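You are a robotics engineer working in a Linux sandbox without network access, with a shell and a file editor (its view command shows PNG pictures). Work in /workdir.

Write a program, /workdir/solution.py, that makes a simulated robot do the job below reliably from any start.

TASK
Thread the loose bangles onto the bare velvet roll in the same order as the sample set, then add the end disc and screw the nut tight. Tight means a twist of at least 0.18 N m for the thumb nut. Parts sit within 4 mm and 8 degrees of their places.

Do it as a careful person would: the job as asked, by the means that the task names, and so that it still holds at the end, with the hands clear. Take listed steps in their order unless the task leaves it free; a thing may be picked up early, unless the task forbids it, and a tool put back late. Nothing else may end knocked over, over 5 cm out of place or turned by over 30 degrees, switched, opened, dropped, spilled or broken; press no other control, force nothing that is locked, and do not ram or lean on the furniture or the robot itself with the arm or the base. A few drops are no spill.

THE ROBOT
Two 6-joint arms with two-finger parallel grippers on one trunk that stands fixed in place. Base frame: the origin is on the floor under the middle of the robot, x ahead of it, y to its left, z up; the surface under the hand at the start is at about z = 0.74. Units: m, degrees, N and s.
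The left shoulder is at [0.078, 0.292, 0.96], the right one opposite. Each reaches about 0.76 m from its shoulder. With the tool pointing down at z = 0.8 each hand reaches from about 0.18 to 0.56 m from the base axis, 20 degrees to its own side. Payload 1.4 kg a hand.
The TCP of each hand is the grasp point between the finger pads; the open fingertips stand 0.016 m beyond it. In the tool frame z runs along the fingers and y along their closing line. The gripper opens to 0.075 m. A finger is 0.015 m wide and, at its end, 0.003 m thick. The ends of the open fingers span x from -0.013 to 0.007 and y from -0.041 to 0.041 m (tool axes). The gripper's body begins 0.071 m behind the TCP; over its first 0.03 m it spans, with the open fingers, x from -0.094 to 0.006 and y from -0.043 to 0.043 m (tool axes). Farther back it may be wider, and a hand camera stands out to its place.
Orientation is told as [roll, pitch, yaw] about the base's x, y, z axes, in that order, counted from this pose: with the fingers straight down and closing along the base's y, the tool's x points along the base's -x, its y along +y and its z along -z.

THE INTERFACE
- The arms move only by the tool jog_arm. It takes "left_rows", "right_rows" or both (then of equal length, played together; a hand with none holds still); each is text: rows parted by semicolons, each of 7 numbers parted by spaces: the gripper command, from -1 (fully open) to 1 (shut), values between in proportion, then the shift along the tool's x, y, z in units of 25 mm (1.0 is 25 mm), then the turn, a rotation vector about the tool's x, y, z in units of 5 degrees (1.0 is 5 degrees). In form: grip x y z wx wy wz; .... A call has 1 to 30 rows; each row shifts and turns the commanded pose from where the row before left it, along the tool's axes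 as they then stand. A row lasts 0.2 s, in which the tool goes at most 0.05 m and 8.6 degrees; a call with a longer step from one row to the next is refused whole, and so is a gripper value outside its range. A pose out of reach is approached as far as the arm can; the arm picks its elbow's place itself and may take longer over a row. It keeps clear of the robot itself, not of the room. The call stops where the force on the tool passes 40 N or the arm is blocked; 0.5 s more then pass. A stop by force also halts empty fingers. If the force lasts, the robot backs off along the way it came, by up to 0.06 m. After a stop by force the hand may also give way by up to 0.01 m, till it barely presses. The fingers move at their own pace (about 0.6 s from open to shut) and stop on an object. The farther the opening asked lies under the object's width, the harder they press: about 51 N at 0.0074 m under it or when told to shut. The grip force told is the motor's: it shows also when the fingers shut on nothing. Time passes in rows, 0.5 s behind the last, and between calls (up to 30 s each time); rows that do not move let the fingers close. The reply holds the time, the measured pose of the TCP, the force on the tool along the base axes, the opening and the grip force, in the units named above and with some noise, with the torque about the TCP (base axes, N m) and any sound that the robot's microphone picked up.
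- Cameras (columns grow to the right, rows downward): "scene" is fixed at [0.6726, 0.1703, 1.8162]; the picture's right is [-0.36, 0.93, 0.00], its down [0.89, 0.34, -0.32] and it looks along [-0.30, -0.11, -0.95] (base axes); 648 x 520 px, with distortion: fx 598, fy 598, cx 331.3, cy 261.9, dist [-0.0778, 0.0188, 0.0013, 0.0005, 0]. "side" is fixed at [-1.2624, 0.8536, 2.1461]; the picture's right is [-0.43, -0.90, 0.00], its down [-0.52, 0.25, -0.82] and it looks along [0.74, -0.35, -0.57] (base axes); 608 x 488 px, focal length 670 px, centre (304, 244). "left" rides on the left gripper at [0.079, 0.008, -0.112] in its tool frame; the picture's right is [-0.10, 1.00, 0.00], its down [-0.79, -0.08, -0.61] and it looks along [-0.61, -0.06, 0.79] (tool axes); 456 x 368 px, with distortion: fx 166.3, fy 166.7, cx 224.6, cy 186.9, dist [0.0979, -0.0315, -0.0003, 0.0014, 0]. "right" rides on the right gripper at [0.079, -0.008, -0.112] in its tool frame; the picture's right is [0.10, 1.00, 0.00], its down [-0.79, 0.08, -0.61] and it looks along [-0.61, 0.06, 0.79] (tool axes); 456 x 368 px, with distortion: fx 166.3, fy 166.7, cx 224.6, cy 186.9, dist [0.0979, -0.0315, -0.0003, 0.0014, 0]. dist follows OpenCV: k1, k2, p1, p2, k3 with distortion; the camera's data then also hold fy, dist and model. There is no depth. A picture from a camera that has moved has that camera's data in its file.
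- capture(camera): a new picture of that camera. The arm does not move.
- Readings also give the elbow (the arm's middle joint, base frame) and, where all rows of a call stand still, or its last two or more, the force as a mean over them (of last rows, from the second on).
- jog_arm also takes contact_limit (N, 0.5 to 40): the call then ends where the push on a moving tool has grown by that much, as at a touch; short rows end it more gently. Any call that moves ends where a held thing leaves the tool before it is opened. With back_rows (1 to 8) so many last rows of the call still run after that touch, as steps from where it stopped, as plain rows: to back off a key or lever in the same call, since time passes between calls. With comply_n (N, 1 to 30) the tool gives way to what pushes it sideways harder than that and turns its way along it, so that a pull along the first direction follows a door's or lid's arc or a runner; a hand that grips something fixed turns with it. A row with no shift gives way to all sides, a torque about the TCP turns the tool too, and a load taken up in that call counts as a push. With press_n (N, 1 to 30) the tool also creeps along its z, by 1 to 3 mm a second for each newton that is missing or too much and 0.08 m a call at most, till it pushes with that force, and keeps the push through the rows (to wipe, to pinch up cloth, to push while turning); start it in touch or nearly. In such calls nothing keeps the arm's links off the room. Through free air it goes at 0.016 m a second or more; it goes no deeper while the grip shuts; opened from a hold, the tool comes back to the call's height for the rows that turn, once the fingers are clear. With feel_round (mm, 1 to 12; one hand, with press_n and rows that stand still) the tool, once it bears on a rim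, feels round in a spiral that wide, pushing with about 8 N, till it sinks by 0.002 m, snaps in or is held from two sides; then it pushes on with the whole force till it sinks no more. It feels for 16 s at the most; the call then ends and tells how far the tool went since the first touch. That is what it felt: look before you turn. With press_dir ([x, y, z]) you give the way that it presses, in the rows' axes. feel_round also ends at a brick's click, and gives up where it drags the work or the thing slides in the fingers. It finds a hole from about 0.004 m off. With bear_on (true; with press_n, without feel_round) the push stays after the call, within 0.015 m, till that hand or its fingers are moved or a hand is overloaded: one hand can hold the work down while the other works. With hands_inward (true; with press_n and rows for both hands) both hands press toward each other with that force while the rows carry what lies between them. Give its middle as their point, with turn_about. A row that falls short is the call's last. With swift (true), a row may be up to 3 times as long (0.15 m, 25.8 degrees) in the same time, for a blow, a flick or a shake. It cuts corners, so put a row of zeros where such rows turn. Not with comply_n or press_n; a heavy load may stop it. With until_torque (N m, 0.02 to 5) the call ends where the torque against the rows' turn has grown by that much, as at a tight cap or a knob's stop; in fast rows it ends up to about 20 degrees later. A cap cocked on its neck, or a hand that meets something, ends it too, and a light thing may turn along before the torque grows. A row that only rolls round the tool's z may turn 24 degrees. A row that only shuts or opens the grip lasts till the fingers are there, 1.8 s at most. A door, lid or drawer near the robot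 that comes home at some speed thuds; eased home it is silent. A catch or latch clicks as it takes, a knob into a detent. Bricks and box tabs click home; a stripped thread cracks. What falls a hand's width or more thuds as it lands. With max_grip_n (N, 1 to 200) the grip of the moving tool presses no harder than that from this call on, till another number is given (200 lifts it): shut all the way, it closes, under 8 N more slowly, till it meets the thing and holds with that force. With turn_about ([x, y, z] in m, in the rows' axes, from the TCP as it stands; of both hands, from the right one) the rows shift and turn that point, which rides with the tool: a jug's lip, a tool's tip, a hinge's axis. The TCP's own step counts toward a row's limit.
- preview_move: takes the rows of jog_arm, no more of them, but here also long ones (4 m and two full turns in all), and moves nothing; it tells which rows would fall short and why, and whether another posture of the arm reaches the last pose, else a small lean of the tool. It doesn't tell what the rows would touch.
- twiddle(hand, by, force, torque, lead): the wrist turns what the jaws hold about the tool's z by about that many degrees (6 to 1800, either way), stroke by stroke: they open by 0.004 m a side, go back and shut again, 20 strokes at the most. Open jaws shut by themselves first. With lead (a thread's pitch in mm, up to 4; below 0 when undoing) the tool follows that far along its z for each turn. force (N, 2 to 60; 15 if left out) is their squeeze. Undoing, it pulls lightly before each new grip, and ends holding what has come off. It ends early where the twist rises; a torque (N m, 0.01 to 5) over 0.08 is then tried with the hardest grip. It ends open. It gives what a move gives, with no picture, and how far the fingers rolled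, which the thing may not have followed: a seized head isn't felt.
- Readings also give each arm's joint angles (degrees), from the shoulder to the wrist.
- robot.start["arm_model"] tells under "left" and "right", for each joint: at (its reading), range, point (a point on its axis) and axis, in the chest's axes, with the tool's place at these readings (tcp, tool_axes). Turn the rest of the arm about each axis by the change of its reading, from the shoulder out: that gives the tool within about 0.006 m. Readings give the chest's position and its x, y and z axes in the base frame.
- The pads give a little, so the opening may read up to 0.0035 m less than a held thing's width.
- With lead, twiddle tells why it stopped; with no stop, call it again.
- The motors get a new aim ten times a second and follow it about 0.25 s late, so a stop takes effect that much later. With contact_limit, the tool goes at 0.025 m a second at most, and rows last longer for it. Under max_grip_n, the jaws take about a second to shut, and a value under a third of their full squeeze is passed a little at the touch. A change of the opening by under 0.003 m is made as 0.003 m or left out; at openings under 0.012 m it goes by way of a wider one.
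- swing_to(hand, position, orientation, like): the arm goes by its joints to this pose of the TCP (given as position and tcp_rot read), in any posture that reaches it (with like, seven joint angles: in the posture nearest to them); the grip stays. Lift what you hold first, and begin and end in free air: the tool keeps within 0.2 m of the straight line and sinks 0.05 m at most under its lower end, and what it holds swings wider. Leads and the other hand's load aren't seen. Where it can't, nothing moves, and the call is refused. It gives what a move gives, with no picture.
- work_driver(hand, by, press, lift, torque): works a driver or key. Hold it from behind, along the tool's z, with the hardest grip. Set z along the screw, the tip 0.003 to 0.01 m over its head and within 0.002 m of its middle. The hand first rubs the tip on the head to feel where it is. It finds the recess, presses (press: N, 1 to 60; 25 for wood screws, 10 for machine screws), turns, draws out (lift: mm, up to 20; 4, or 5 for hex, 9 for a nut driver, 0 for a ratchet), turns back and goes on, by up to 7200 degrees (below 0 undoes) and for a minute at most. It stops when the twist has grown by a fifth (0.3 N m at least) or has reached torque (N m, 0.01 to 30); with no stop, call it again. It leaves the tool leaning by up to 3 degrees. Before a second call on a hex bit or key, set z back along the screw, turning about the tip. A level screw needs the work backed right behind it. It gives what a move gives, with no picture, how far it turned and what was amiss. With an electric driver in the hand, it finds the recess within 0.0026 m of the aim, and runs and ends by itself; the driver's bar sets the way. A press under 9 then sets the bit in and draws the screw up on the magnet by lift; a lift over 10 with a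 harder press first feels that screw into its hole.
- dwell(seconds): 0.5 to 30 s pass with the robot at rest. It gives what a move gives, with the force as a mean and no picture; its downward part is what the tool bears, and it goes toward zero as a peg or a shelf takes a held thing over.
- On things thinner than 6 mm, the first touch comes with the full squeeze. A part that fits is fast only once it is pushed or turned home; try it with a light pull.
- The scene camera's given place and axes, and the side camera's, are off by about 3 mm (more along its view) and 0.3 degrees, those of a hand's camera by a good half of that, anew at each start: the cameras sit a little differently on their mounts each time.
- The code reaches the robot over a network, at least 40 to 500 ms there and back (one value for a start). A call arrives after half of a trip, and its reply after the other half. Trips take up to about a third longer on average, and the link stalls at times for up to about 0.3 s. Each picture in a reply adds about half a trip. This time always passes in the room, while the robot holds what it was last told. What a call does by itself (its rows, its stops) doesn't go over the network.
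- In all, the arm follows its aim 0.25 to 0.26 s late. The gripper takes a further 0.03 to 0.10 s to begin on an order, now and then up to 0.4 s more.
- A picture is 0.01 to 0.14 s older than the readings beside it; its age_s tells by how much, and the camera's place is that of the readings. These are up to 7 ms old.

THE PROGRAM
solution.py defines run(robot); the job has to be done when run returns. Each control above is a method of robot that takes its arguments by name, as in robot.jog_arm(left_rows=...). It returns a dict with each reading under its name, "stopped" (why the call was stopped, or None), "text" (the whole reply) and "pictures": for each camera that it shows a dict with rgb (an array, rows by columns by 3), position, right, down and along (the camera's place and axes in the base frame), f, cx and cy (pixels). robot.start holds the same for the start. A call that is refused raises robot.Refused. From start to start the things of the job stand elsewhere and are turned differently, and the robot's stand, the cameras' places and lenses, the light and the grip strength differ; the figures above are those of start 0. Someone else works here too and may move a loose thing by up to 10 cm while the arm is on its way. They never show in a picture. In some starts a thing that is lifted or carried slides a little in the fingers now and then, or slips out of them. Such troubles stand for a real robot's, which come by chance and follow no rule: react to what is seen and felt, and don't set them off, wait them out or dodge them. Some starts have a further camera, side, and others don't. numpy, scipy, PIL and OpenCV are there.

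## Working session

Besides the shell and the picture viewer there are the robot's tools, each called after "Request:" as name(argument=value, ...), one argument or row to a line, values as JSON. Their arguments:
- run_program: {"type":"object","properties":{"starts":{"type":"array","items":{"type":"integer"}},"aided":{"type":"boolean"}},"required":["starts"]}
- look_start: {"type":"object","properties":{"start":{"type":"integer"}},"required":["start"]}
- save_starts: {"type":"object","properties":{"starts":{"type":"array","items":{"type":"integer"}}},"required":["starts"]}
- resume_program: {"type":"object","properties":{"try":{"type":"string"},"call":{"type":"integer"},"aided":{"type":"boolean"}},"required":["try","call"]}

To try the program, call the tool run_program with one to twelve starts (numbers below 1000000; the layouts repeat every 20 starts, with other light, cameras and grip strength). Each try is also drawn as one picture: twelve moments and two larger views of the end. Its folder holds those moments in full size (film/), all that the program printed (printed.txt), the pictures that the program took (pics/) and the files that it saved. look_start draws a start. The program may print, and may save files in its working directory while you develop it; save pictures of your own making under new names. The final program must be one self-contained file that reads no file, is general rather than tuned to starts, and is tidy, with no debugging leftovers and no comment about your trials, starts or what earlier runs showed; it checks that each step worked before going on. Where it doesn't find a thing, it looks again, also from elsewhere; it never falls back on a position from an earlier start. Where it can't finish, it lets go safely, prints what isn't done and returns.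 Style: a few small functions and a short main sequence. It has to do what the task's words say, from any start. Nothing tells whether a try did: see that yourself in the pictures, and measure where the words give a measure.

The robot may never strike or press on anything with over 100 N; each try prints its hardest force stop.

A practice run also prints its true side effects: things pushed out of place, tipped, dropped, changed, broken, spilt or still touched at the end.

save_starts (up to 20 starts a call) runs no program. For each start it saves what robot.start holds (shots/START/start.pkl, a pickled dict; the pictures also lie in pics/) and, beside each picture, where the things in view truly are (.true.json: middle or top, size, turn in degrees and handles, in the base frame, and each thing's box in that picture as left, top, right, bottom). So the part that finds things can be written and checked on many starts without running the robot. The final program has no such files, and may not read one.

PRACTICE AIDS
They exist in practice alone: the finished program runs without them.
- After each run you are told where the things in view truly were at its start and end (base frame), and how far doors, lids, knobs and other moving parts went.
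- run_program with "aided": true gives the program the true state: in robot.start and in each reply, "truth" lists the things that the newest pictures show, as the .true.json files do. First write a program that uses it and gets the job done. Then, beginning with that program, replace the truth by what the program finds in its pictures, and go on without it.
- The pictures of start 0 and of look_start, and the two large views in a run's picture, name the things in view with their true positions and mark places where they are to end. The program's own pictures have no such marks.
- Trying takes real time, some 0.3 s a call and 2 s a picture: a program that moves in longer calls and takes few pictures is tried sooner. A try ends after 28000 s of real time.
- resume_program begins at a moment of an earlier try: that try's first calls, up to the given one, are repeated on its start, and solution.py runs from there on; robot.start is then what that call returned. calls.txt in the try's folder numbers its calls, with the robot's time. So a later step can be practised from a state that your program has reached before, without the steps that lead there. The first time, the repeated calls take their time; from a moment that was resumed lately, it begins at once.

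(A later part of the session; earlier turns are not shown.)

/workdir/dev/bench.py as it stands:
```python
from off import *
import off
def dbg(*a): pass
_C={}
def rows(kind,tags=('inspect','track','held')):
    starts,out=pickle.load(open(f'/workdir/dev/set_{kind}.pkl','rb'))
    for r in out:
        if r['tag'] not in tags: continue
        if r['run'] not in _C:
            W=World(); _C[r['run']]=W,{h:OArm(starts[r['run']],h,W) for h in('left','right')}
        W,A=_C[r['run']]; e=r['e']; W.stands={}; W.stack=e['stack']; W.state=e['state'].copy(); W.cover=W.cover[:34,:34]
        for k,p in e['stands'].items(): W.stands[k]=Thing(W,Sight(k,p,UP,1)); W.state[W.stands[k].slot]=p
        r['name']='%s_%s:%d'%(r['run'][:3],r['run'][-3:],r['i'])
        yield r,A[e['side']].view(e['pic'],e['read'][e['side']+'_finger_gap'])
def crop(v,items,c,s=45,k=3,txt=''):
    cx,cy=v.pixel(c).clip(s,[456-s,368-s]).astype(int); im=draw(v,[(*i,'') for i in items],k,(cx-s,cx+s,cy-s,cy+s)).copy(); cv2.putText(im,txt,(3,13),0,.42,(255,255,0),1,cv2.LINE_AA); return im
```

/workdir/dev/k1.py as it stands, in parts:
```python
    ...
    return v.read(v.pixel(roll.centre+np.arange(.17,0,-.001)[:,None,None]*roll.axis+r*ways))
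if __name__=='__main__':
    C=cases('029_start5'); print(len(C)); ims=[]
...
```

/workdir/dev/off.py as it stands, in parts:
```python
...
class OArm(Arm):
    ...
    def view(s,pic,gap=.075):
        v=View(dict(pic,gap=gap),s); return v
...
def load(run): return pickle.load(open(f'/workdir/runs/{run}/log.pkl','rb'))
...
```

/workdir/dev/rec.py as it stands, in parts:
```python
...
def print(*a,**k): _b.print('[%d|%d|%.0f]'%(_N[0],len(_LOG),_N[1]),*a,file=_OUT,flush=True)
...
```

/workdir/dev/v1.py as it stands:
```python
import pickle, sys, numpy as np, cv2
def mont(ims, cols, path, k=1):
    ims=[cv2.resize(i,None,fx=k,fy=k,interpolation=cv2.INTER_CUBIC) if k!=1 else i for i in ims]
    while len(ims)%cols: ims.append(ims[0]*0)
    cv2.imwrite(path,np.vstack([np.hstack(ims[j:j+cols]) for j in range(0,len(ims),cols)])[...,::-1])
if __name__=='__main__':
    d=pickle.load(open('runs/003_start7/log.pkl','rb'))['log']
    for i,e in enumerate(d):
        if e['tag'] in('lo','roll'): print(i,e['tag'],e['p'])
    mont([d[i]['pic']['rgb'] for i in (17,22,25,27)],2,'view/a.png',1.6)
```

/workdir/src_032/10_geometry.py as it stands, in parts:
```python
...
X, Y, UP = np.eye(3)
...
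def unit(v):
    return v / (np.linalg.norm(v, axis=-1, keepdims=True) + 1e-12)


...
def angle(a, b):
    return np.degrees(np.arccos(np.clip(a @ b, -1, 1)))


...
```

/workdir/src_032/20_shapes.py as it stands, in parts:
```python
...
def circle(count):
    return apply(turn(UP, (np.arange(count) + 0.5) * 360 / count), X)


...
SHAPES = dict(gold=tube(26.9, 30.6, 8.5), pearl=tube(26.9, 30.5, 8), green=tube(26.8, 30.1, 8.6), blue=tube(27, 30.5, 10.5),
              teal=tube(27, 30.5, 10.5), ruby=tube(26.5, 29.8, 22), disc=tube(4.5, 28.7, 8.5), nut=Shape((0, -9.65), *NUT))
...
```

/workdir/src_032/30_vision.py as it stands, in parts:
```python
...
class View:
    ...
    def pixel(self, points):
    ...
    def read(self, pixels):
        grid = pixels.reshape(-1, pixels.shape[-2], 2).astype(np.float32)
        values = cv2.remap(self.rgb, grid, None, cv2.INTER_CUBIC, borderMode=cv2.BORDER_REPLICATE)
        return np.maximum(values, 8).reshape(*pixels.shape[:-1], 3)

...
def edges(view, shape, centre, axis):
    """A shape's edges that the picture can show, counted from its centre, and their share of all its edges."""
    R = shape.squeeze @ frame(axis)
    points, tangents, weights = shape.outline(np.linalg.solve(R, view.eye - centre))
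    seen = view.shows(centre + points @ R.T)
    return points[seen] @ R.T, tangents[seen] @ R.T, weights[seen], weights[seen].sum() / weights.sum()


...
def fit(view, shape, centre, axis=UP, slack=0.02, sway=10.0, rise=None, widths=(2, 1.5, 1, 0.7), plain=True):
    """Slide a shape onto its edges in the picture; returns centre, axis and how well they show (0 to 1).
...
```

```bash
cd /workdir; cat > dev/b2.py <<'E'
from bench import *
import off
AL=[1]
def edge_strength(view, points, tangents, weights, reach, own):
    pixels = view.pixel(points)
    along = unit(view.pixel(points + 1e-4 * tangents) - pixels)
    across, offsets = along[:, ::-1] * [1, -1], np.arange(-reach - 0.5, reach + 0.6, 0.5)
    line = pixels[:, None] + offsets[:, None] * across[:, None]
    profile = sum(view.read(line + shift * along[:, None]) for shift in (-1, 0, 1)) / 3
    if AL[0]==1 or own is None:
        level = profile.mean(1, keepdims=True) / 2 + profile.mean((1, 2), keepdims=True) / 2
        change = (profile[:, 2:] - profile[:, :-2]) / level
        strength = np.linalg.norm(change, axis=-1)
        if own is not None: strength *= ((change * (np.exp(own) - profile[:, :2].mean(1, keepdims=True))).sum(-1) > 0) | (weights < 1)[:, None]
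    else:
        M=np.eye(3)-(1-AL[0])/3
        L=np.log(profile)@M
        change=(L[:,2:]-L[:,:-2])*2
        strength=np.linalg.norm(change,axis=-1)
        strength*=((change*(own@M-L[:,:2].mean(1,keepdims=True))).sum(-1)>0)|(weights<1)[:,None]
    return pixels, across, offsets[1:-1], strength
off.edge_strength=edge_strength
if __name__=='__main__':
  for kind in sys.argv[1:]:
    res={}
    for n,(r,v) in enumerate(rows(kind,('inspect','track'))):
        if r['tilt']>2 or r['true'][2]>.8: continue
        for al in(1,.5,.3,.15,0):
            AL[0]=al; rng=np.random.default_rng(n)
            for _ in range(1 if kind!='nut' else 4):
                c,ax,q=fit(v,SHAPES[kind],r['true']+rng.normal(0,.003,3),UP,sway=1 if kind=='nut' else 12)
                if q: res.setdefault(al,[]).append([*((c-r['true'])*1000),angle(ax,UP),q])
    for al,R in res.items():
        R=np.array(R); e=np.linalg.norm(R[:,:3],axis=1)
        print(kind,al,len(R),'mean',R[:,:3].mean(0).round(1),'sd',R[:,:3].std(0).round(1),'>4mm',(e>4).sum(),'>7',(e>7).sum(),'tilt med %.1f >5 %d >10 %d'%(np.median(R[:,3]),(R[:,3]>5).sum(),(R[:,3]>10).sum()),'q',np.percentile(R[:,4],[2,10,50]).round(2))
E
(python3 dev/b2.py nut gold blue disc > /tmp/o1 & python3 dev/b2.py green teal ruby pearl > /tmp/o2; wait); cat /tmp/o1 /tmp/o2
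```

```text
nut 1 220 mean [ 1.   0.5 -1.1] sd [4.2 6.2 6.8] >4mm 50 >7 41 tilt med 0.1 >5 0 >10 0 q [0.25 0.43 0.76]
nut 0.5 220 mean [ 2.1  1.1 -3.6] sd [3.7 6.3 6.3] >4mm 99 >7 40 tilt med 0.1 >5 0 >10 0 q [0.36 0.61 0.84]
nut 0.3 220 mean [ 2.3  1.4 -4. ] sd [3.2 6.1 5.9] >4mm 144 >7 41 tilt med 0.1 >5 0 >10 0 q [0.33 0.65 0.83]
nut 0.15 220 mean [ 2.4  1.5 -4.3] sd [3.1 5.9 5.5] >4mm 164 >7 42 tilt med 0.1 >5 0 >10 0 q [0.31 0.62 0.82]
nut 0 220 mean [ 2.4  1.6 -4.4] sd [3.1 5.1 4.8] >4mm 173 >7 48 tilt med 0.1 >5 0 >10 0 q [0.28 0.63 0.82]
gold 1 251 mean [ 0.5 -0.2  0.7] sd [2.7 2.8 3.5] >4mm 86 >7 43 tilt med 2.6 >5 75 >10 28 q [0.29 0.38 0.59]
gold 0.5 251 mean [ 1.1 -0.3 -1.2] sd [2.1 2.6 2.5] >4mm 47 >7 19 tilt med 1.4 >5 46 >10 24 q [0.29 0.49 0.72]
gold 0.3 251 mean [ 1.  -0.2 -1.1] sd [2.  2.5 2.3] >4mm 45 >7 15 tilt med 1.6 >5 50 >10 20 q [0.32 0.48 0.71]
gold 0.15 251 mean [ 1.  -0.1 -1.3] sd [2.  2.4 2.1] >4mm 50 >7 15 tilt med 1.9 >5 55 >10 15 q [0.31 0.48 0.68]
gold 0 251 mean [ 1.  -0.1 -1.3] sd [2.1 2.4 2. ] >4mm 49 >7 16 tilt med 2.1 >5 67 >10 19 q [0.3  0.47 0.65]
blue 1 155 mean [ 0.1 -0.1  0.3] sd [1.5 1.2 3.2] >4mm 18 >7 15 tilt med 1.1 >5 17 >10 9 q [0.38 0.53 0.76]
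blue 0.5 155 mean [ 0.7  0.1 -1.3] sd [1.4 1.3 3. ] >4mm 20 >7 10 tilt med 1.1 >5 16 >10 8 q [0.42 0.59 0.81]
blue 0.3 155 mean [ 0.9  0.2 -1.8] sd [1.5 1.7 2.6] >4mm 27 >7 8 tilt med 1.3 >5 12 >10 5 q [0.38 0.7  0.79]
blue 0.15 155 mean [ 1.1  0.2 -2.3] sd [1.7 2.  2.3] >4mm 33 >7 8 tilt med 1.5 >5 10 >10 5 q [0.37 0.66 0.76]
blue 0 155 mean [ 1.2  0.  -2.5] sd [1.8 2.1 2. ] >4mm 44 >7 8 tilt med 1.7 >5 10 >10 3 q [0.34 0.64 0.74]
disc 1 52 mean [-0.1 -0.7 -1.5] sd [3.3 2.4 3.9] >4mm 28 >7 7 tilt med 0.8 >5 13 >10 5 q [0.36 0.47 0.75]
disc 0.5 52 mean [ 0.9 -0.7 -2.7] sd [3.  2.6 3.4] >4mm 32 >7 6 tilt med 0.9 >5 12 >10 3 q [0.4  0.55 0.79]
disc 0.3 52 mean [ 1.  -0.7 -2.8] sd [3.1 2.6 3.5] >4mm 31 >7 7 tilt med 0.9 >5 12 >10 3 q [0.34 0.52 0.72]
disc 0.15 52 mean [ 1.1 -0.5 -2.9] sd [3.3 2.6 3.8] >4mm 38 >7 9 tilt med 1.1 >5 10 >10 2 q [0.28 0.44 0.63]
disc 0 52 mean [ 1.7 -0.2 -3.1] sd [3.4 3.  3.9] >4mm 41 >7 12 tilt med 2.8 >5 12 >10 4 q [0.17 0.31 0.49]
green 1 205 mean [-0.  -0.2  0.4] sd [1.5 1.6 2.8] >4mm 32 >7 20 tilt med 0.9 >5 26 >10 13 q [0.36 0.47 0.73]
green 0.5 205 mean [ 1.  -0.1 -1.1] sd [1.5 1.5 2. ] >4mm 23 >7 12 tilt med 1.0 >5 23 >10 12 q [0.43 0.58 0.78]
green 0.3 205 mean [ 1.2 -0.1 -1.3] sd [1.5 1.6 1.9] >4mm 24 >7 11 tilt med 1.2 >5 20 >10 8 q [0.39 0.57 0.74]
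green 0.15 205 mean [ 1.4 -0.  -1.6] sd [1.7 1.7 1.9] >4mm 34 >7 14 tilt med 1.6 >5 13 >10 3 q [0.36 0.59 0.7 ]
green 0 205 mean [ 1.8  0.1 -2. ] sd [2.  1.8 1.7] >4mm 47 >7 15 tilt med 1.8 >5 19 >10 5 q [0.33 0.53 0.66]
teal 1 220 mean [0.  0.1 0.1] sd [1.8 1.6 2.5] >4mm 32 >7 22 tilt med 1.2 >5 25 >10 12 q [0.35 0.54 0.75]
teal 0.5 220 mean [ 1.3  0.4 -2.2] sd [1.6 1.7 2.2] >4mm 52 >7 11 tilt med 1.2 >5 18 >10 9 q [0.44 0.72 0.81]
teal 0.3 220 mean [ 1.6  0.5 -2.5] sd [1.7 1.9 2. ] >4mm 81 >7 14 tilt med 1.6 >5 19 >10 8 q [0.4  0.69 0.77]
teal 0.15 220 mean [ 1.9  0.5 -2.9] sd [1.9 2.  2.2] >4mm 104 >7 20 tilt med 2.0 >5 21 >10 9 q [0.36 0.65 0.73]
teal 0 220 mean [ 2.   0.4 -3.1] sd [1.9 2.1 2. ] >4mm 118 >7 22 tilt med 2.3 >5 27 >10 9 q [0.35 0.61 0.71]
ruby 1 56 mean [-0.9 -0.3 -1.1] sd [2.2 3.2 3.3] >4mm 23 >7 8 tilt med 2.7 >5 8 >10 2 q [0.29 0.37 0.59]
ruby 0.5 56 mean [ 0.9 -0.2 -3. ] sd [2.1 2.5 3.3] >4mm 32 >7 9 tilt med 2.8 >5 16 >10 0 q [0.31 0.46 0.62]
ruby 0.3 56 mean [ 1.1 -0.1 -3.4] sd [2.1 2.7 3.3] >4mm 35 >7 14 tilt med 2.4 >5 13 >10 0 q [0.26 0.44 0.58]
ruby 0.15 56 mean [ 1.7 -0.  -4.4] sd [2.4 2.7 3.1] >4mm 45 >7 25 tilt med 2.4 >5 12 >10 1 q [0.23 0.4  0.55]
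ruby 0 56 mean [ 2.9 -0.1 -5.3] sd [3.1 3.3 3.9] >4mm 54 >7 37 tilt med 2.8 >5 14 >10 2 q [0.24 0.28 0.46]
pearl 1 165 mean [-0.3 -0.1  0.5] sd [3.2 2.4 3.7] >4mm 73 >7 35 tilt med 2.4 >5 55 >10 11 q [0.31 0.36 0.53]
pearl 0.5 165 mean [-0.  -0.1 -0.3] sd [3.6 2.6 4.3] >4mm 81 >7 35 tilt med 2.7 >5 55 >10 15 q [0.33 0.36 0.54]
pearl 0.3 165 mean [-0.1 -0.2 -0.1] sd [3.8 2.7 4.1] >4mm 82 >7 39 tilt med 2.8 >5 57 >10 16 q [0.26 0.3  0.48]
pearl 0.15 165 mean [-0.2 -0.1  0. ] sd [3.7 2.8 4. ] >4mm 83 >7 39 tilt med 3.1 >5 48 >10 11 q [0.18 0.22 0.37]
pearl 0 165 mean [-0.1  0.3  0.2] sd [4.3 3.3 4. ] >4mm 119 >7 52 tilt med 4.3 >5 59 >10 11 q [0.07 0.1  0.18]
```

```bash
cd /workdir; cat > dev/b3.py <<'E'
from b2 import *
def seek(view, shape, centre, axis, reach=0.01, grey=0.7, cap=0.4, side=1.2):
    local, tangents, weights, _ = edges(view, shape, centre, axis)
    local, tangents = local[weights == 1][::2], tangents[weights == 1][::2]
    if len(local) < 5: return centre
    shifts = np.array([(x, y, 0) for x in np.linspace(-reach, reach, 21) for y in np.linspace(-reach, reach, 21)])
    pixels = view.pixel(centre + local + shifts[:, None])
    across = unit(view.pixel(centre + local + 1e-4 * tangents) - view.pixel(centre + local))[:, ::-1] * [side, -side]
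    step = np.log(view.read(pixels + across) / view.read(pixels - across)) @ (np.eye(3) - grey / 3)
    step /= np.linalg.norm(step, axis=-1, keepdims=True) + cap
    return centre + shifts[np.linalg.norm(step.mean(1), axis=-1).argmax()]
if __name__=='__main__':
  V=eval(sys.argv[1])
  for kind in sys.argv[2:]:
    res={}; t0=time.time()
    for n,(r,v) in enumerate(rows(kind,('inspect','track'))):
        if r['tilt']>2 or r['true'][2]>.8 or (kind!='nut' and n%2): continue
        for key in V:
            AL[0]=1; rng=np.random.default_rng(n); grey,cap,w=key
            for _ in range(1 if kind!='nut' else 2):
                c=seek(v,SHAPES[kind],r['true']+rng.normal(0,.003,3)*[1,1,.5],UP,grey=grey,cap=cap)
                c,ax,q=fit(v,SHAPES[kind],c,UP,sway=1 if kind=='nut' else 12,widths=(2,1.5,1,.7)[w:],slack=.005)
                if q: res.setdefault(key,[]).append([*((c-r['true'])*1000),angle(ax,UP),q])
    for al,R in res.items():
        R=np.array(R); e=np.linalg.norm(R[:,:3],axis=1)
        print(kind,al,len(R),'mean',R[:,:3].mean(0).round(1),'sd',R[:,:3].std(0).round(1),'>4mm',(e>4).sum(),'>7',(e>7).sum(),'tilt med %.1f >5 %d >10 %d'%(np.median(R[:,3]),(R[:,3]>5).sum(),(R[:,3]>10).sum()),'q',np.percentile(R[:,4],[2,10,50]).round(2))
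E
V='[(.7,.2,0),(.7,.2,2),(.85,.1,2),(.4,.2,2)]'; (python3 dev/b3.py "$V" nut gold blue disc > /tmp/o1 & python3 dev/b3.py "$V" green teal ruby pearl > /tmp/o2; wait); cat /tmp/o1 /tmp/o2
```

```text
nut (0.7, 0.2, 0) 110 mean [-0.3 -0.4 -0.1] sd [1.  1.2 0.9] >4mm 0 >7 0 tilt med 0.1 >5 0 >10 0 q [0.59 0.65 0.77]
nut (0.7, 0.2, 2) 110 mean [-0.3 -0.4 -0.1] sd [1.  1.2 0.9] >4mm 0 >7 0 tilt med 0.1 >5 0 >10 0 q [0.58 0.65 0.77]
nut (0.85, 0.1, 2) 110 mean [-0.3 -0.4 -0.1] sd [1.  1.2 0.9] >4mm 0 >7 0 tilt med 0.1 >5 0 >10 0 q [0.58 0.65 0.77]
nut (0.4, 0.2, 2) 110 mean [-0.3 -0.4 -0.1] sd [1.  1.2 0.9] >4mm 0 >7 0 tilt med 0.1 >5 0 >10 0 q [0.58 0.65 0.77]
gold (0.7, 0.2, 0) 125 mean [ 0.8 -0.1  0.1] sd [1.5 1.2 1.6] >4mm 9 >7 3 tilt med 1.0 >5 8 >10 4 q [0.32 0.54 0.65]
gold (0.7, 0.2, 2) 125 mean [ 0.6 -0.1  0.3] sd [1.4 1.1 1.2] >4mm 5 >7 1 tilt med 0.8 >5 1 >10 0 q [0.34 0.54 0.65]
gold (0.85, 0.1, 2) 125 mean [ 0.6 -0.1  0.3] sd [1.4 1.  1.1] >4mm 6 >7 0 tilt med 0.8 >5 3 >10 2 q [0.34 0.54 0.65]
gold (0.4, 0.2, 2) 125 mean [ 0.6 -0.   0.3] sd [1.4 1.1 1.2] >4mm 5 >7 1 tilt med 0.9 >5 1 >10 0 q [0.33 0.53 0.65]
blue (0.7, 0.2, 0) 78 mean [ 0.1 -0.  -0.1] sd [0.6 0.5 0.4] >4mm 0 >7 0 tilt med 0.9 >5 0 >10 0 q [0.68 0.71 0.77]
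blue (0.7, 0.2, 2) 78 mean [ 0.1 -0.  -0.1] sd [0.6 0.5 0.4] >4mm 0 >7 0 tilt med 0.9 >5 0 >10 0 q [0.68 0.71 0.77]
blue (0.85, 0.1, 2) 78 mean [ 0.1 -0.  -0.1] sd [0.6 0.5 0.4] >4mm 0 >7 0 tilt med 0.9 >5 0 >10 0 q [0.68 0.71 0.77]
blue (0.4, 0.2, 2) 78 mean [ 0.1 -0.  -0.1] sd [0.6 0.5 0.4] >4mm 0 >7 0 tilt med 0.9 >5 0 >10 0 q [0.69 0.71 0.77]
disc (0.7, 0.2, 0) 26 mean [ 0.   0.2 -2.6] sd [1.  1.3 1.3] >4mm 9 >7 0 tilt med 0.9 >5 0 >10 0 q [0.55 0.71 0.78]
disc (0.7, 0.2, 2) 26 mean [-1.1  0.4 -1.8] sd [2.2 2.  1.8] >4mm 9 >7 2 tilt med 1.3 >5 1 >10 0 q [0.38 0.47 0.74]
disc (0.85, 0.1, 2) 26 mean [-0.8  0.4 -1.9] sd [2.3 1.6 1.9] >4mm 10 >7 2 tilt med 1.0 >5 1 >10 0 q [0.42 0.52 0.77]
disc (0.4, 0.2, 2) 26 mean [-1.8  0.7 -1.1] sd [2.  2.2 2.2] >4mm 11 >7 2 tilt med 1.9 >5 1 >10 0 q [0.38 0.46 0.71]
green (0.7, 0.2, 0) 103 mean [-0.1 -0.   0.1] sd [0.6 0.6 0.6] >4mm 0 >7 0 tilt med 0.7 >5 0 >10 0 q [0.65 0.69 0.74]
green (0.7, 0.2, 2) 103 mean [-0.1 -0.   0.1] sd [0.6 0.6 0.6] >4mm 0 >7 0 tilt med 0.7 >5 0 >10 0 q [0.64 0.69 0.74]
green (0.85, 0.1, 2) 103 mean [-0.1 -0.   0.1] sd [0.6 0.6 0.6] >4mm 0 >7 0 tilt med 0.7 >5 0 >10 0 q [0.64 0.69 0.74]
green (0.4, 0.2, 2) 103 mean [-0.1  0.   0.1] sd [0.6 0.6 0.6] >4mm 0 >7 0 tilt med 0.7 >5 0 >10 0 q [0.63 0.69 0.74]
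teal (0.7, 0.2, 0) 109 mean [ 0.   0.1 -0.1] sd [0.6 0.7 0.4] >4mm 0 >7 0 tilt med 1.1 >5 1 >10 1 q [0.69 0.73 0.76]
teal (0.7, 0.2, 2) 109 mean [ 0.   0.1 -0.1] sd [0.6 0.7 0.4] >4mm 0 >7 0 tilt med 1.0 >5 0 >10 0 q [0.7  0.73 0.76]
teal (0.85, 0.1, 2) 109 mean [ 0.   0.1 -0.1] sd [0.6 0.7 0.4] >4mm 0 >7 0 tilt med 1.0 >5 0 >10 0 q [0.71 0.73 0.76]
teal (0.4, 0.2, 2) 109 mean [ 0.   0.1 -0.1] sd [0.6 0.7 0.4] >4mm 0 >7 0 tilt med 1.0 >5 0 >10 0 q [0.7  0.73 0.76]
ruby (0.7, 0.2, 0) 28 mean [-1.7 -0.5 -1.7] sd [2.5 4.1 2.5] >4mm 13 >7 4 tilt med 2.1 >5 4 >10 0 q [0.43 0.49 0.6 ]
ruby (0.7, 0.2, 2) 28 mean [-2.5  0.1 -1. ] sd [3.4 3.8 1.9] >4mm 13 >7 6 tilt med 1.8 >5 0 >10 0 q [0.35 0.43 0.58]
ruby (0.85, 0.1, 2) 28 mean [-1.2  0.6 -0.6] sd [4.9 3.  1.9] >4mm 9 >7 7 tilt med 1.9 >5 0 >10 0 q [0.24 0.39 0.6 ]
ruby (0.4, 0.2, 2) 28 mean [-2.9  0.7 -0.5] sd [3.8 4.1 2. ] >4mm 17 >7 8 tilt med 2.1 >5 1 >10 0 q [0.3  0.35 0.55]
pearl (0.7, 0.2, 0) 82 mean [-1.  -0.   0.3] sd [1.7 1.4 1.4] >4mm 6 >7 0 tilt med 1.7 >5 4 >10 0 q [0.42 0.51 0.64]
pearl (0.7, 0.2, 2) 82 mean [-1.1 -0.   0.4] sd [1.8 1.5 1.1] >4mm 6 >7 1 tilt med 1.5 >5 0 >10 0 q [0.4  0.5  0.63]
pearl (0.85, 0.1, 2) 82 mean [-1.1 -0.   0.4] sd [1.9 1.5 1.1] >4mm 6 >7 1 tilt med 1.5 >5 0 >10 0 q [0.4  0.5  0.63]
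pearl (0.4, 0.2, 2) 82 mean [-1.4  0.   0.4] sd [2.3 1.7 1.2] >4mm 9 >7 4 tilt med 1.5 >5 0 >10 0 q [0.34 0.47 0.63]
```

```bash
cd /workdir; rm -f view/*.png; cat > dev/b4.py <<'E'
from b3 import *
ims=[]
for kind in sys.argv[1:]:
  for n,(r,v) in enumerate(rows(kind,('inspect','track'))):
    if r['tilt']>2 or r['true'][2]>.8: continue
    rng=np.random.default_rng(n); c0=seek(v,SHAPES[kind],r['true']+rng.normal(0,.003,3)*[1,1,.5],UP,grey=.7,cap=.2)
    c,ax,q=fit(v,SHAPES[kind],c0,UP,sway=12,widths=(1,.7),slack=.005)
    if q and (np.linalg.norm(c-r['true'])>.0052 or angle(ax,UP)>6): ims.append(crop(v,[(SHAPES[kind],c,ax)],c,50,2.8,'%s q%.2f %s t%.0f'%(r['name'],q,((c-r['true'])*1000).round(),angle(ax,UP))))
print(len(ims)); mont(ims[:24],6,'view/a.png')
E
python3 dev/b4.py ruby gold pearl
```

```text
35Traceback (most recent call last):
  File "/workdir/dev/b4.py", line 9, in <module>
    print(len(ims)); mont(ims[:24],6,'view/a.png')
                     ~~~~^^^^^^^^^^^^^^^^^^^^^^^^^
  File "/workdir/dev/v1.py", line 5, in mont
    cv2.imwrite(path,np.vstack([np.hstack(ims[j:j+cols]) for j in range(0,len(ims),cols)])[...,::-1])
                     ~~~~~~~~~^^^^^^^^^^^^^^^^^^^^^^^^^^^^^^^^^^^^^^^^^^^^^^^^^^^^^^^^^^^^
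    return _nx.concatenate(arrs, 0, dtype=dtype, casting=casting)
           ~~~~~~~~~~~~~~~^^^^^^^^^^^^^^^^^^^^^^^^^^^^^^^^^^^^^^^
ValueError: all the input array dimensions except for the concatenation axis must match exactly, but along dimension 1, the array at index 0 has size 1681 and the array at index 2 has size 1680
```

View /workdir/view/a.png

```text
The path /workdir/view/a.png does not exist. Please provide a valid path.
```

```bash
cd /workdir; sed -i 's/,50,2.8,/,46,3,/' dev/b4.py; python3 dev/b4.py ruby gold pearl
```

```text
35
```

View /workdir/view/a.png

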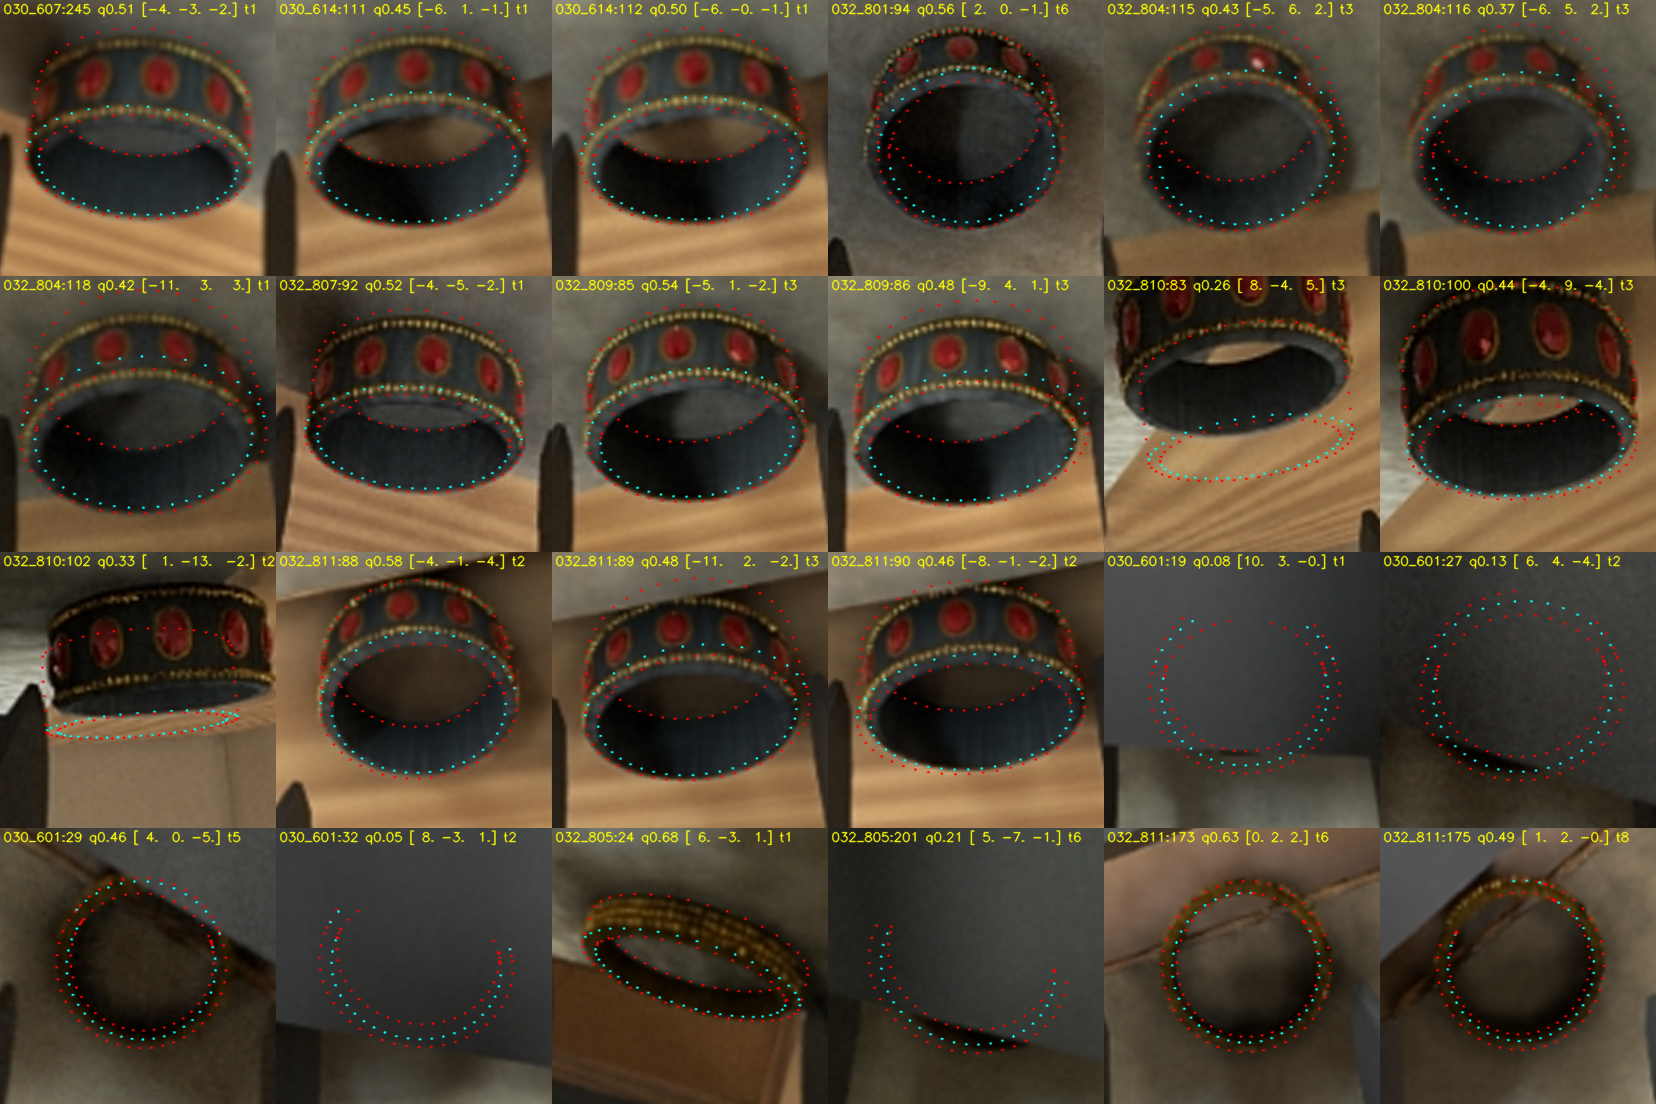

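```bash
cd /workdir; cat > dev/b5.py <<'E'
from bench import *
def contrast(view, shape, centres, axis, side=1.2):
    local, tangents, weights, _ = edges(view, shape, centres.mean(0), axis)
    local, tangents, middle = local[weights == 1][::2], tangents[weights == 1][::2], centres.mean(0)
    if len(local) < 5: return np.zeros(len(centres))
    pixels = view.pixel(centres[:, None] + local)
    across = unit(view.pixel(middle + local + 1e-4 * tangents) - view.pixel(middle + local))[:, ::-1] * [side, -side]
    step = np.log(view.read(pixels + across) / view.read(pixels - across)) @ (np.eye(3) - 0.25)
    return np.linalg.norm((step / (np.linalg.norm(step, axis=-1, keepdims=True) + 0.2)).mean(1), axis=-1)
GRID=np.array([(x,y,0) for x in range(-10,11) for y in range(-10,11)])*.001
if __name__=='__main__':
  for kind in sys.argv[1:]:
    out=[]; t0=time.time()
    for n,(r,v) in enumerate(rows(kind,('inspect','track'))):
        if r['true'][2]>.8 or r['tilt']>30 or (r['tilt']<3 and kind in('blue','green','teal') and n%5) or (r['tilt']<3 and kind in('gold','pearl') and n%2 and r['tag']=='track'): continue
        rng=np.random.default_rng(n); g=r['true']+rng.normal(0,.002,3); H=[]
        for ax0 in [UP]+list(unit(UP+.3*circle(5))):
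            c0=(g+GRID)[contrast(v,SHAPES[kind],g+GRID,ax0).argmax()]
            for st,w in((c0,(1,.7)),(c0,(1.5,1,.7)),(g,(2,1.5,1,.7))):
                c,ax,q=fit(v,SHAPES[kind],st,ax0,sway=12,widths=w,slack=.005)
                H.append([q,contrast(v,SHAPES[kind],c[None],ax)[0],angle(ax,UP),np.linalg.norm(c-r['true'])*1000])
        out.append((r['name'],r['tilt'],np.array(H).reshape(6,3,4)))
    pickle.dump(out,open(f'/tmp/h_{kind}.pkl','wb')); print(kind,len(out),time.time()-t0)
E
(python3 dev/b5.py gold blue disc green > /tmp/o1 & python3 dev/b5.py teal ruby pearl > /tmp/o2; wait); cat /tmp/o1 /tmp/o2
cat > dev/b6.py <<'E'
import pickle,numpy as np
for kind in 'gold pearl ruby disc blue green teal'.split():
    D=[d for d in pickle.load(open(f'/tmp/h_{kind}.pkl','rb')) if d[2][...,0].max()>.4]; print(kind,len(D),'tilted',sum(d[1]>5 for d in D))
    for nm,sel in(('narrow',[0]),('mid',[1]),('old',[2]),('mid+old',[1,2])):
        s=''
        for an,f in dict(q=lambda h:h[:,0],c=lambda h:h[:,1],qc=lambda h:h[:,0]*h[:,1],qcf=lambda h:h[:,0]*h[:,1]*(1-h[:,2]/150),qccf=lambda h:h[:,0]*h[:,1]**2*(1-h[:,2]/100)).items():
            B=np.array([(lambda h:np.append(h[f(h).argmax()],t))(H[:,sel].reshape(-1,4)) for _,t,H in D]); bad=abs(B[:,2]-B[:,4])>6
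            s+=' %s: tilt %d+%d pos %d |'%(an,(bad&(B[:,4]<=5)).sum(),(bad&(B[:,4]>5)).sum(),(B[:,3]>5.5).sum())
        print('  %-8s'%nm,s)
E
python3 dev/b6.py
```

```text
gold 171 50.4522979259491
blue 34 9.963009119033813
disc 56 14.170457363128662
green 48 14.425495862960815
teal 63 20.075873613357544
ruby 87 25.379180431365967
pearl 132 38.74121856689453
gold 165 tilted 0
  narrow    q: tilt 20+0 pos 6 | c: tilt 21+0 pos 4 | qc: tilt 18+0 pos 3 | qcf: tilt 6+0 pos 5 | qccf: tilt 6+0 pos 4 |
  mid       q: tilt 23+0 pos 7 | c: tilt 20+0 pos 3 | qc: tilt 20+0 pos 5 | qcf: tilt 12+0 pos 5 | qccf: tilt 9+0 pos 5 |
  old       q: tilt 34+0 pos 9 | c: tilt 28+0 pos 11 | qc: tilt 29+0 pos 9 | qcf: tilt 19+0 pos 9 | qccf: tilt 18+0 pos 9 |
  mid+old   q: tilt 25+0 pos 6 | c: tilt 20+0 pos 1 | qc: tilt 22+0 pos 5 | qcf: tilt 9+0 pos 4 | qccf: tilt 9+0 pos 4 |
pearl 132 tilted 36
  narrow    q: tilt 4+3 pos 5 | c: tilt 12+2 pos 9 | qc: tilt 9+3 pos 8 | qcf: tilt 9+3 pos 8 | qccf: tilt 9+3 pos 8 |
  mid       q: tilt 8+4 pos 8 | c: tilt 19+5 pos 11 | qc: tilt 17+5 pos 10 | qcf: tilt 14+5 pos 10 | qccf: tilt 18+5 pos 10 |
  old       q: tilt 21+3 pos 18 | c: tilt 29+3 pos 20 | qc: tilt 30+4 pos 22 | qcf: tilt 28+4 pos 20 | qccf: tilt 29+3 pos 20 |
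  mid+old   q: tilt 4+1 pos 4 | c: tilt 20+2 pos 10 | qc: tilt 16+2 pos 9 | qcf: tilt 13+2 pos 9 | qccf: tilt 17+2 pos 9 |
ruby 86 tilted 30
  narrow    q: tilt 8+1 pos 35 | c: tilt 26+3 pos 49 | qc: tilt 15+0 pos 43 | qcf: tilt 10+2 pos 41 | qccf: tilt 12+2 pos 42 |
  mid       q: tilt 7+3 pos 27 | c: tilt 25+4 pos 42 | qc: tilt 14+3 pos 34 | qcf: tilt 12+3 pos 33 | qccf: tilt 16+3 pos 36 |
  old       q: tilt 5+2 pos 9 | c: tilt 11+2 pos 9 | qc: tilt 8+2 pos 9 | qcf: tilt 8+2 pos 10 | qccf: tilt 8+2 pos 10 |
  mid+old   q: tilt 4+2 pos 12 | c: tilt 15+2 pos 24 | qc: tilt 10+3 pos 20 | qcf: tilt 8+3 pos 19 | qccf: tilt 10+3 pos 20 |
disc 56 tilted 4
  narrow    q: tilt 8+0 pos 6 | c: tilt 28+0 pos 14 | qc: tilt 9+0 pos 6 | qcf: tilt 9+0 pos 6 | qccf: tilt 11+0 pos 8 |
  mid       q: tilt 3+0 pos 3 | c: tilt 19+1 pos 16 | qc: tilt 4+0 pos 3 | qcf: tilt 4+0 pos 3 | qccf: tilt 6+0 pos 4 |
  old       q: tilt 5+0 pos 5 | c: tilt 8+1 pos 4 | qc: tilt 5+0 pos 3 | qcf: tilt 4+0 pos 4 | qccf: tilt 4+0 pos 4 |
  mid+old   q: tilt 0+0 pos 4 | c: tilt 17+1 pos 15 | qc: tilt 2+0 pos 3 | qcf: tilt 2+0 pos 3 | qccf: tilt 2+0 pos 5 |
blue 34 tilted 4
  narrow    q: tilt 0+0 pos 0 | c: tilt 0+0 pos 0 | qc: tilt 0+0 pos 0 | qcf: tilt 0+0 pos 0 | qccf: tilt 0+0 pos 0 |
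  mid       q: tilt 0+0 pos 0 | c: tilt 0+0 pos 0 | qc: tilt 0+0 pos 0 | qcf: tilt 0+0 pos 0 | qccf: tilt 0+0 pos 0 |
  old       q: tilt 0+0 pos 0 | c: tilt 0+0 pos 0 | qc: tilt 0+0 pos 0 | qcf: tilt 0+0 pos 0 | qccf: tilt 0+0 pos 0 |
  mid+old   q: tilt 0+0 pos 0 | c: tilt 0+0 pos 0 | qc: tilt 0+0 pos 0 | qcf: tilt 0+0 pos 0 | qccf: tilt 0+0 pos 0 |
green 48 tilted 4
  narrow    q: tilt 1+0 pos 0 | c: tilt 1+0 pos 0 | qc: tilt 0+0 pos 0 | qcf: tilt 0+0 pos 0 | qccf: tilt 0+0 pos 0 |
  mid       q: tilt 0+0 pos 0 | c: tilt 0+0 pos 0 | qc: tilt 0+0 pos 0 | qcf: tilt 0+0 pos 0 | qccf: tilt 0+0 pos 0 |
  old       q: tilt 1+0 pos 0 | c: tilt 1+0 pos 0 | qc: tilt 1+0 pos 0 | qcf: tilt 1+0 pos 0 | qccf: tilt 1+0 pos 0 |
  mid+old   q: tilt 1+0 pos 0 | c: tilt 1+0 pos 0 | qc: tilt 1+0 pos 0 | qcf: tilt 1+0 pos 0 | qccf: tilt 1+0 pos 0 |
teal 63 tilted 17
  narrow    q: tilt 1+0 pos 0 | c: tilt 0+0 pos 0 | qc: tilt 1+0 pos 0 | qcf: tilt 0+0 pos 0 | qccf: tilt 0+0 pos 0 |
  mid       q: tilt 0+0 pos 0 | c: tilt 0+0 pos 0 | qc: tilt 0+0 pos 0 | qcf: tilt 0+0 pos 0 | qccf: tilt 0+0 pos 0 |
  old       q: tilt 0+0 pos 0 | c: tilt 0+0 pos 0 | qc: tilt 0+0 pos 0 | qcf: tilt 0+0 pos 0 | qccf: tilt 0+0 pos 0 |
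  mid+old   q: tilt 0+0 pos 0 | c: tilt 0+0 pos 0 | qc: tilt 0+0 pos 0 | qcf: tilt 0+0 pos 0 | qccf: tilt 0+0 pos 0 |
```

```bash
cd /workdir; cat > dev/b7.py <<'E'
from b5 import *
for kind in sys.argv[1:]:
    D={d[0]:d for d in pickle.load(open(f'/tmp/h_{kind}.pkl','rb'))}; out=[]
    for n,(r,v) in enumerate(rows(kind,('inspect','track'))):
        if r['name'] not in D: continue
        H=D[r['name']][2][:,1:].reshape(-1,4)
        if H[:,0].max()<.4: continue
        rng=np.random.default_rng(n); g=r['true']+rng.normal(0,.002,3); c0=(g+GRID)[contrast(v,SHAPES[kind],g+GRID,UP).argmax()]
        qf=max(fit(v,SHAPES[kind],st,UP,sway=.3,widths=w,slack=.005)[2] for st,w in((c0,(1.5,1,.7)),(g,(2,1.5,1,.7))))
        b=H[H[:,0].argmax()]; out.append((r['tilt'],b[2],b[0]-qf,angle(unit(v.eye-g),UP)))
    o=np.array(out); f=(o[:,0]<4)&(o[:,1]>6)
    print(kind,'false tilt (tilt,dq,view)',[(round(a),round(b*100),round(c)) for _,a,b,c in o[f]])
    print('   true (tilt,dq)',sorted((round(t),round(b*100)) for t,a,b,c in o[o[:,0]>5]))
E
(python3 dev/b7.py gold disc green > /tmp/o1 & python3 dev/b7.py teal ruby pearl > /tmp/o2; wait); cat /tmp/o1 /tmp/o2
```

```text
gold false tilt (tilt,dq,view) [(20, 8, 24), (8, 1, 21), (16, 9, 21), (11, 3, 21), (19, 5, 24), (32, 6, 18), (10, 4, 16), (30, 9, 18), (29, 13, 19), (26, 5, 16), (29, 7, 19), (29, 5, 19), (30, 6, 19), (29, 5, 19), (6, 0, 46), (6, 3, 55), (26, 2, 18), (20, 3, 14), (24, 2, 15), (14, 0, 19), (13, 1, 24), (13, 8, 13), (25, 12, 19), (20, 7, 12), (31, 10, 20)]
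   true (tilt,dq) []
disc false tilt (tilt,dq,view) []
   true (tilt,dq) [(12, 22), (12, 28), (12, 29), (12, 32)]
green false tilt (tilt,dq,view) [(28, 2, 23)]
   true (tilt,dq) [(13, 24), (13, 32), (13, 34), (13, 34)]
teal false tilt (tilt,dq,view) []
   true (tilt,dq) [(6, 7), (7, 9), (7, 14), (7, 15), (7, 18), (7, 19), (7, 19), (7, 21), (7, 27), (18, 35), (18, 37), (18, 38), (19, 31), (19, 33), (19, 34), (19, 35), (21, 38)]
ruby false tilt (tilt,dq,view) [(17, 8, 50), (21, 10, 68), (20, 28, 70), (6, 22, 81)]
   true (tilt,dq) [(16, 9), (16, 10), (16, 11), (16, 12), (16, 13), (16, 14), (16, 18), (16, 19), (16, 20), (16, 21), (16, 22), (16, 27), (17, 23), (17, 24), (17, 25), (17, 26), (18, 39), (19, 28), (20, 6), (20, 10), (20, 12), (20, 13), (20, 15), (20, 18), (20, 26), (20, 28), (20, 31), (20, 35), (20, 38), (21, 4)]
pearl false tilt (tilt,dq,view) [(8, 3, 45), (7, 4, 39), (7, 2, 44), (7, 8, 48)]
   true (tilt,dq) [(9, 16), (9, 17), (9, 17), (9, 20), (9, 20), (9, 21), (9, 21), (9, 25), (11, 20), (11, 22), (11, 23), (11, 23), (11, 27), (13, 13), (13, 13), (13, 17), (13, 17), (13, 17), (13, 19), (13, 20), (13, 21), (13, 21), (13, 24), (13, 28), (13, 29), (13, 30), (13, 31), (13, 41), (15, 8), (15, 25), (15, 26), (15, 29), (20, 13), (20, 15), (20, 16), (20, 20)]
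```

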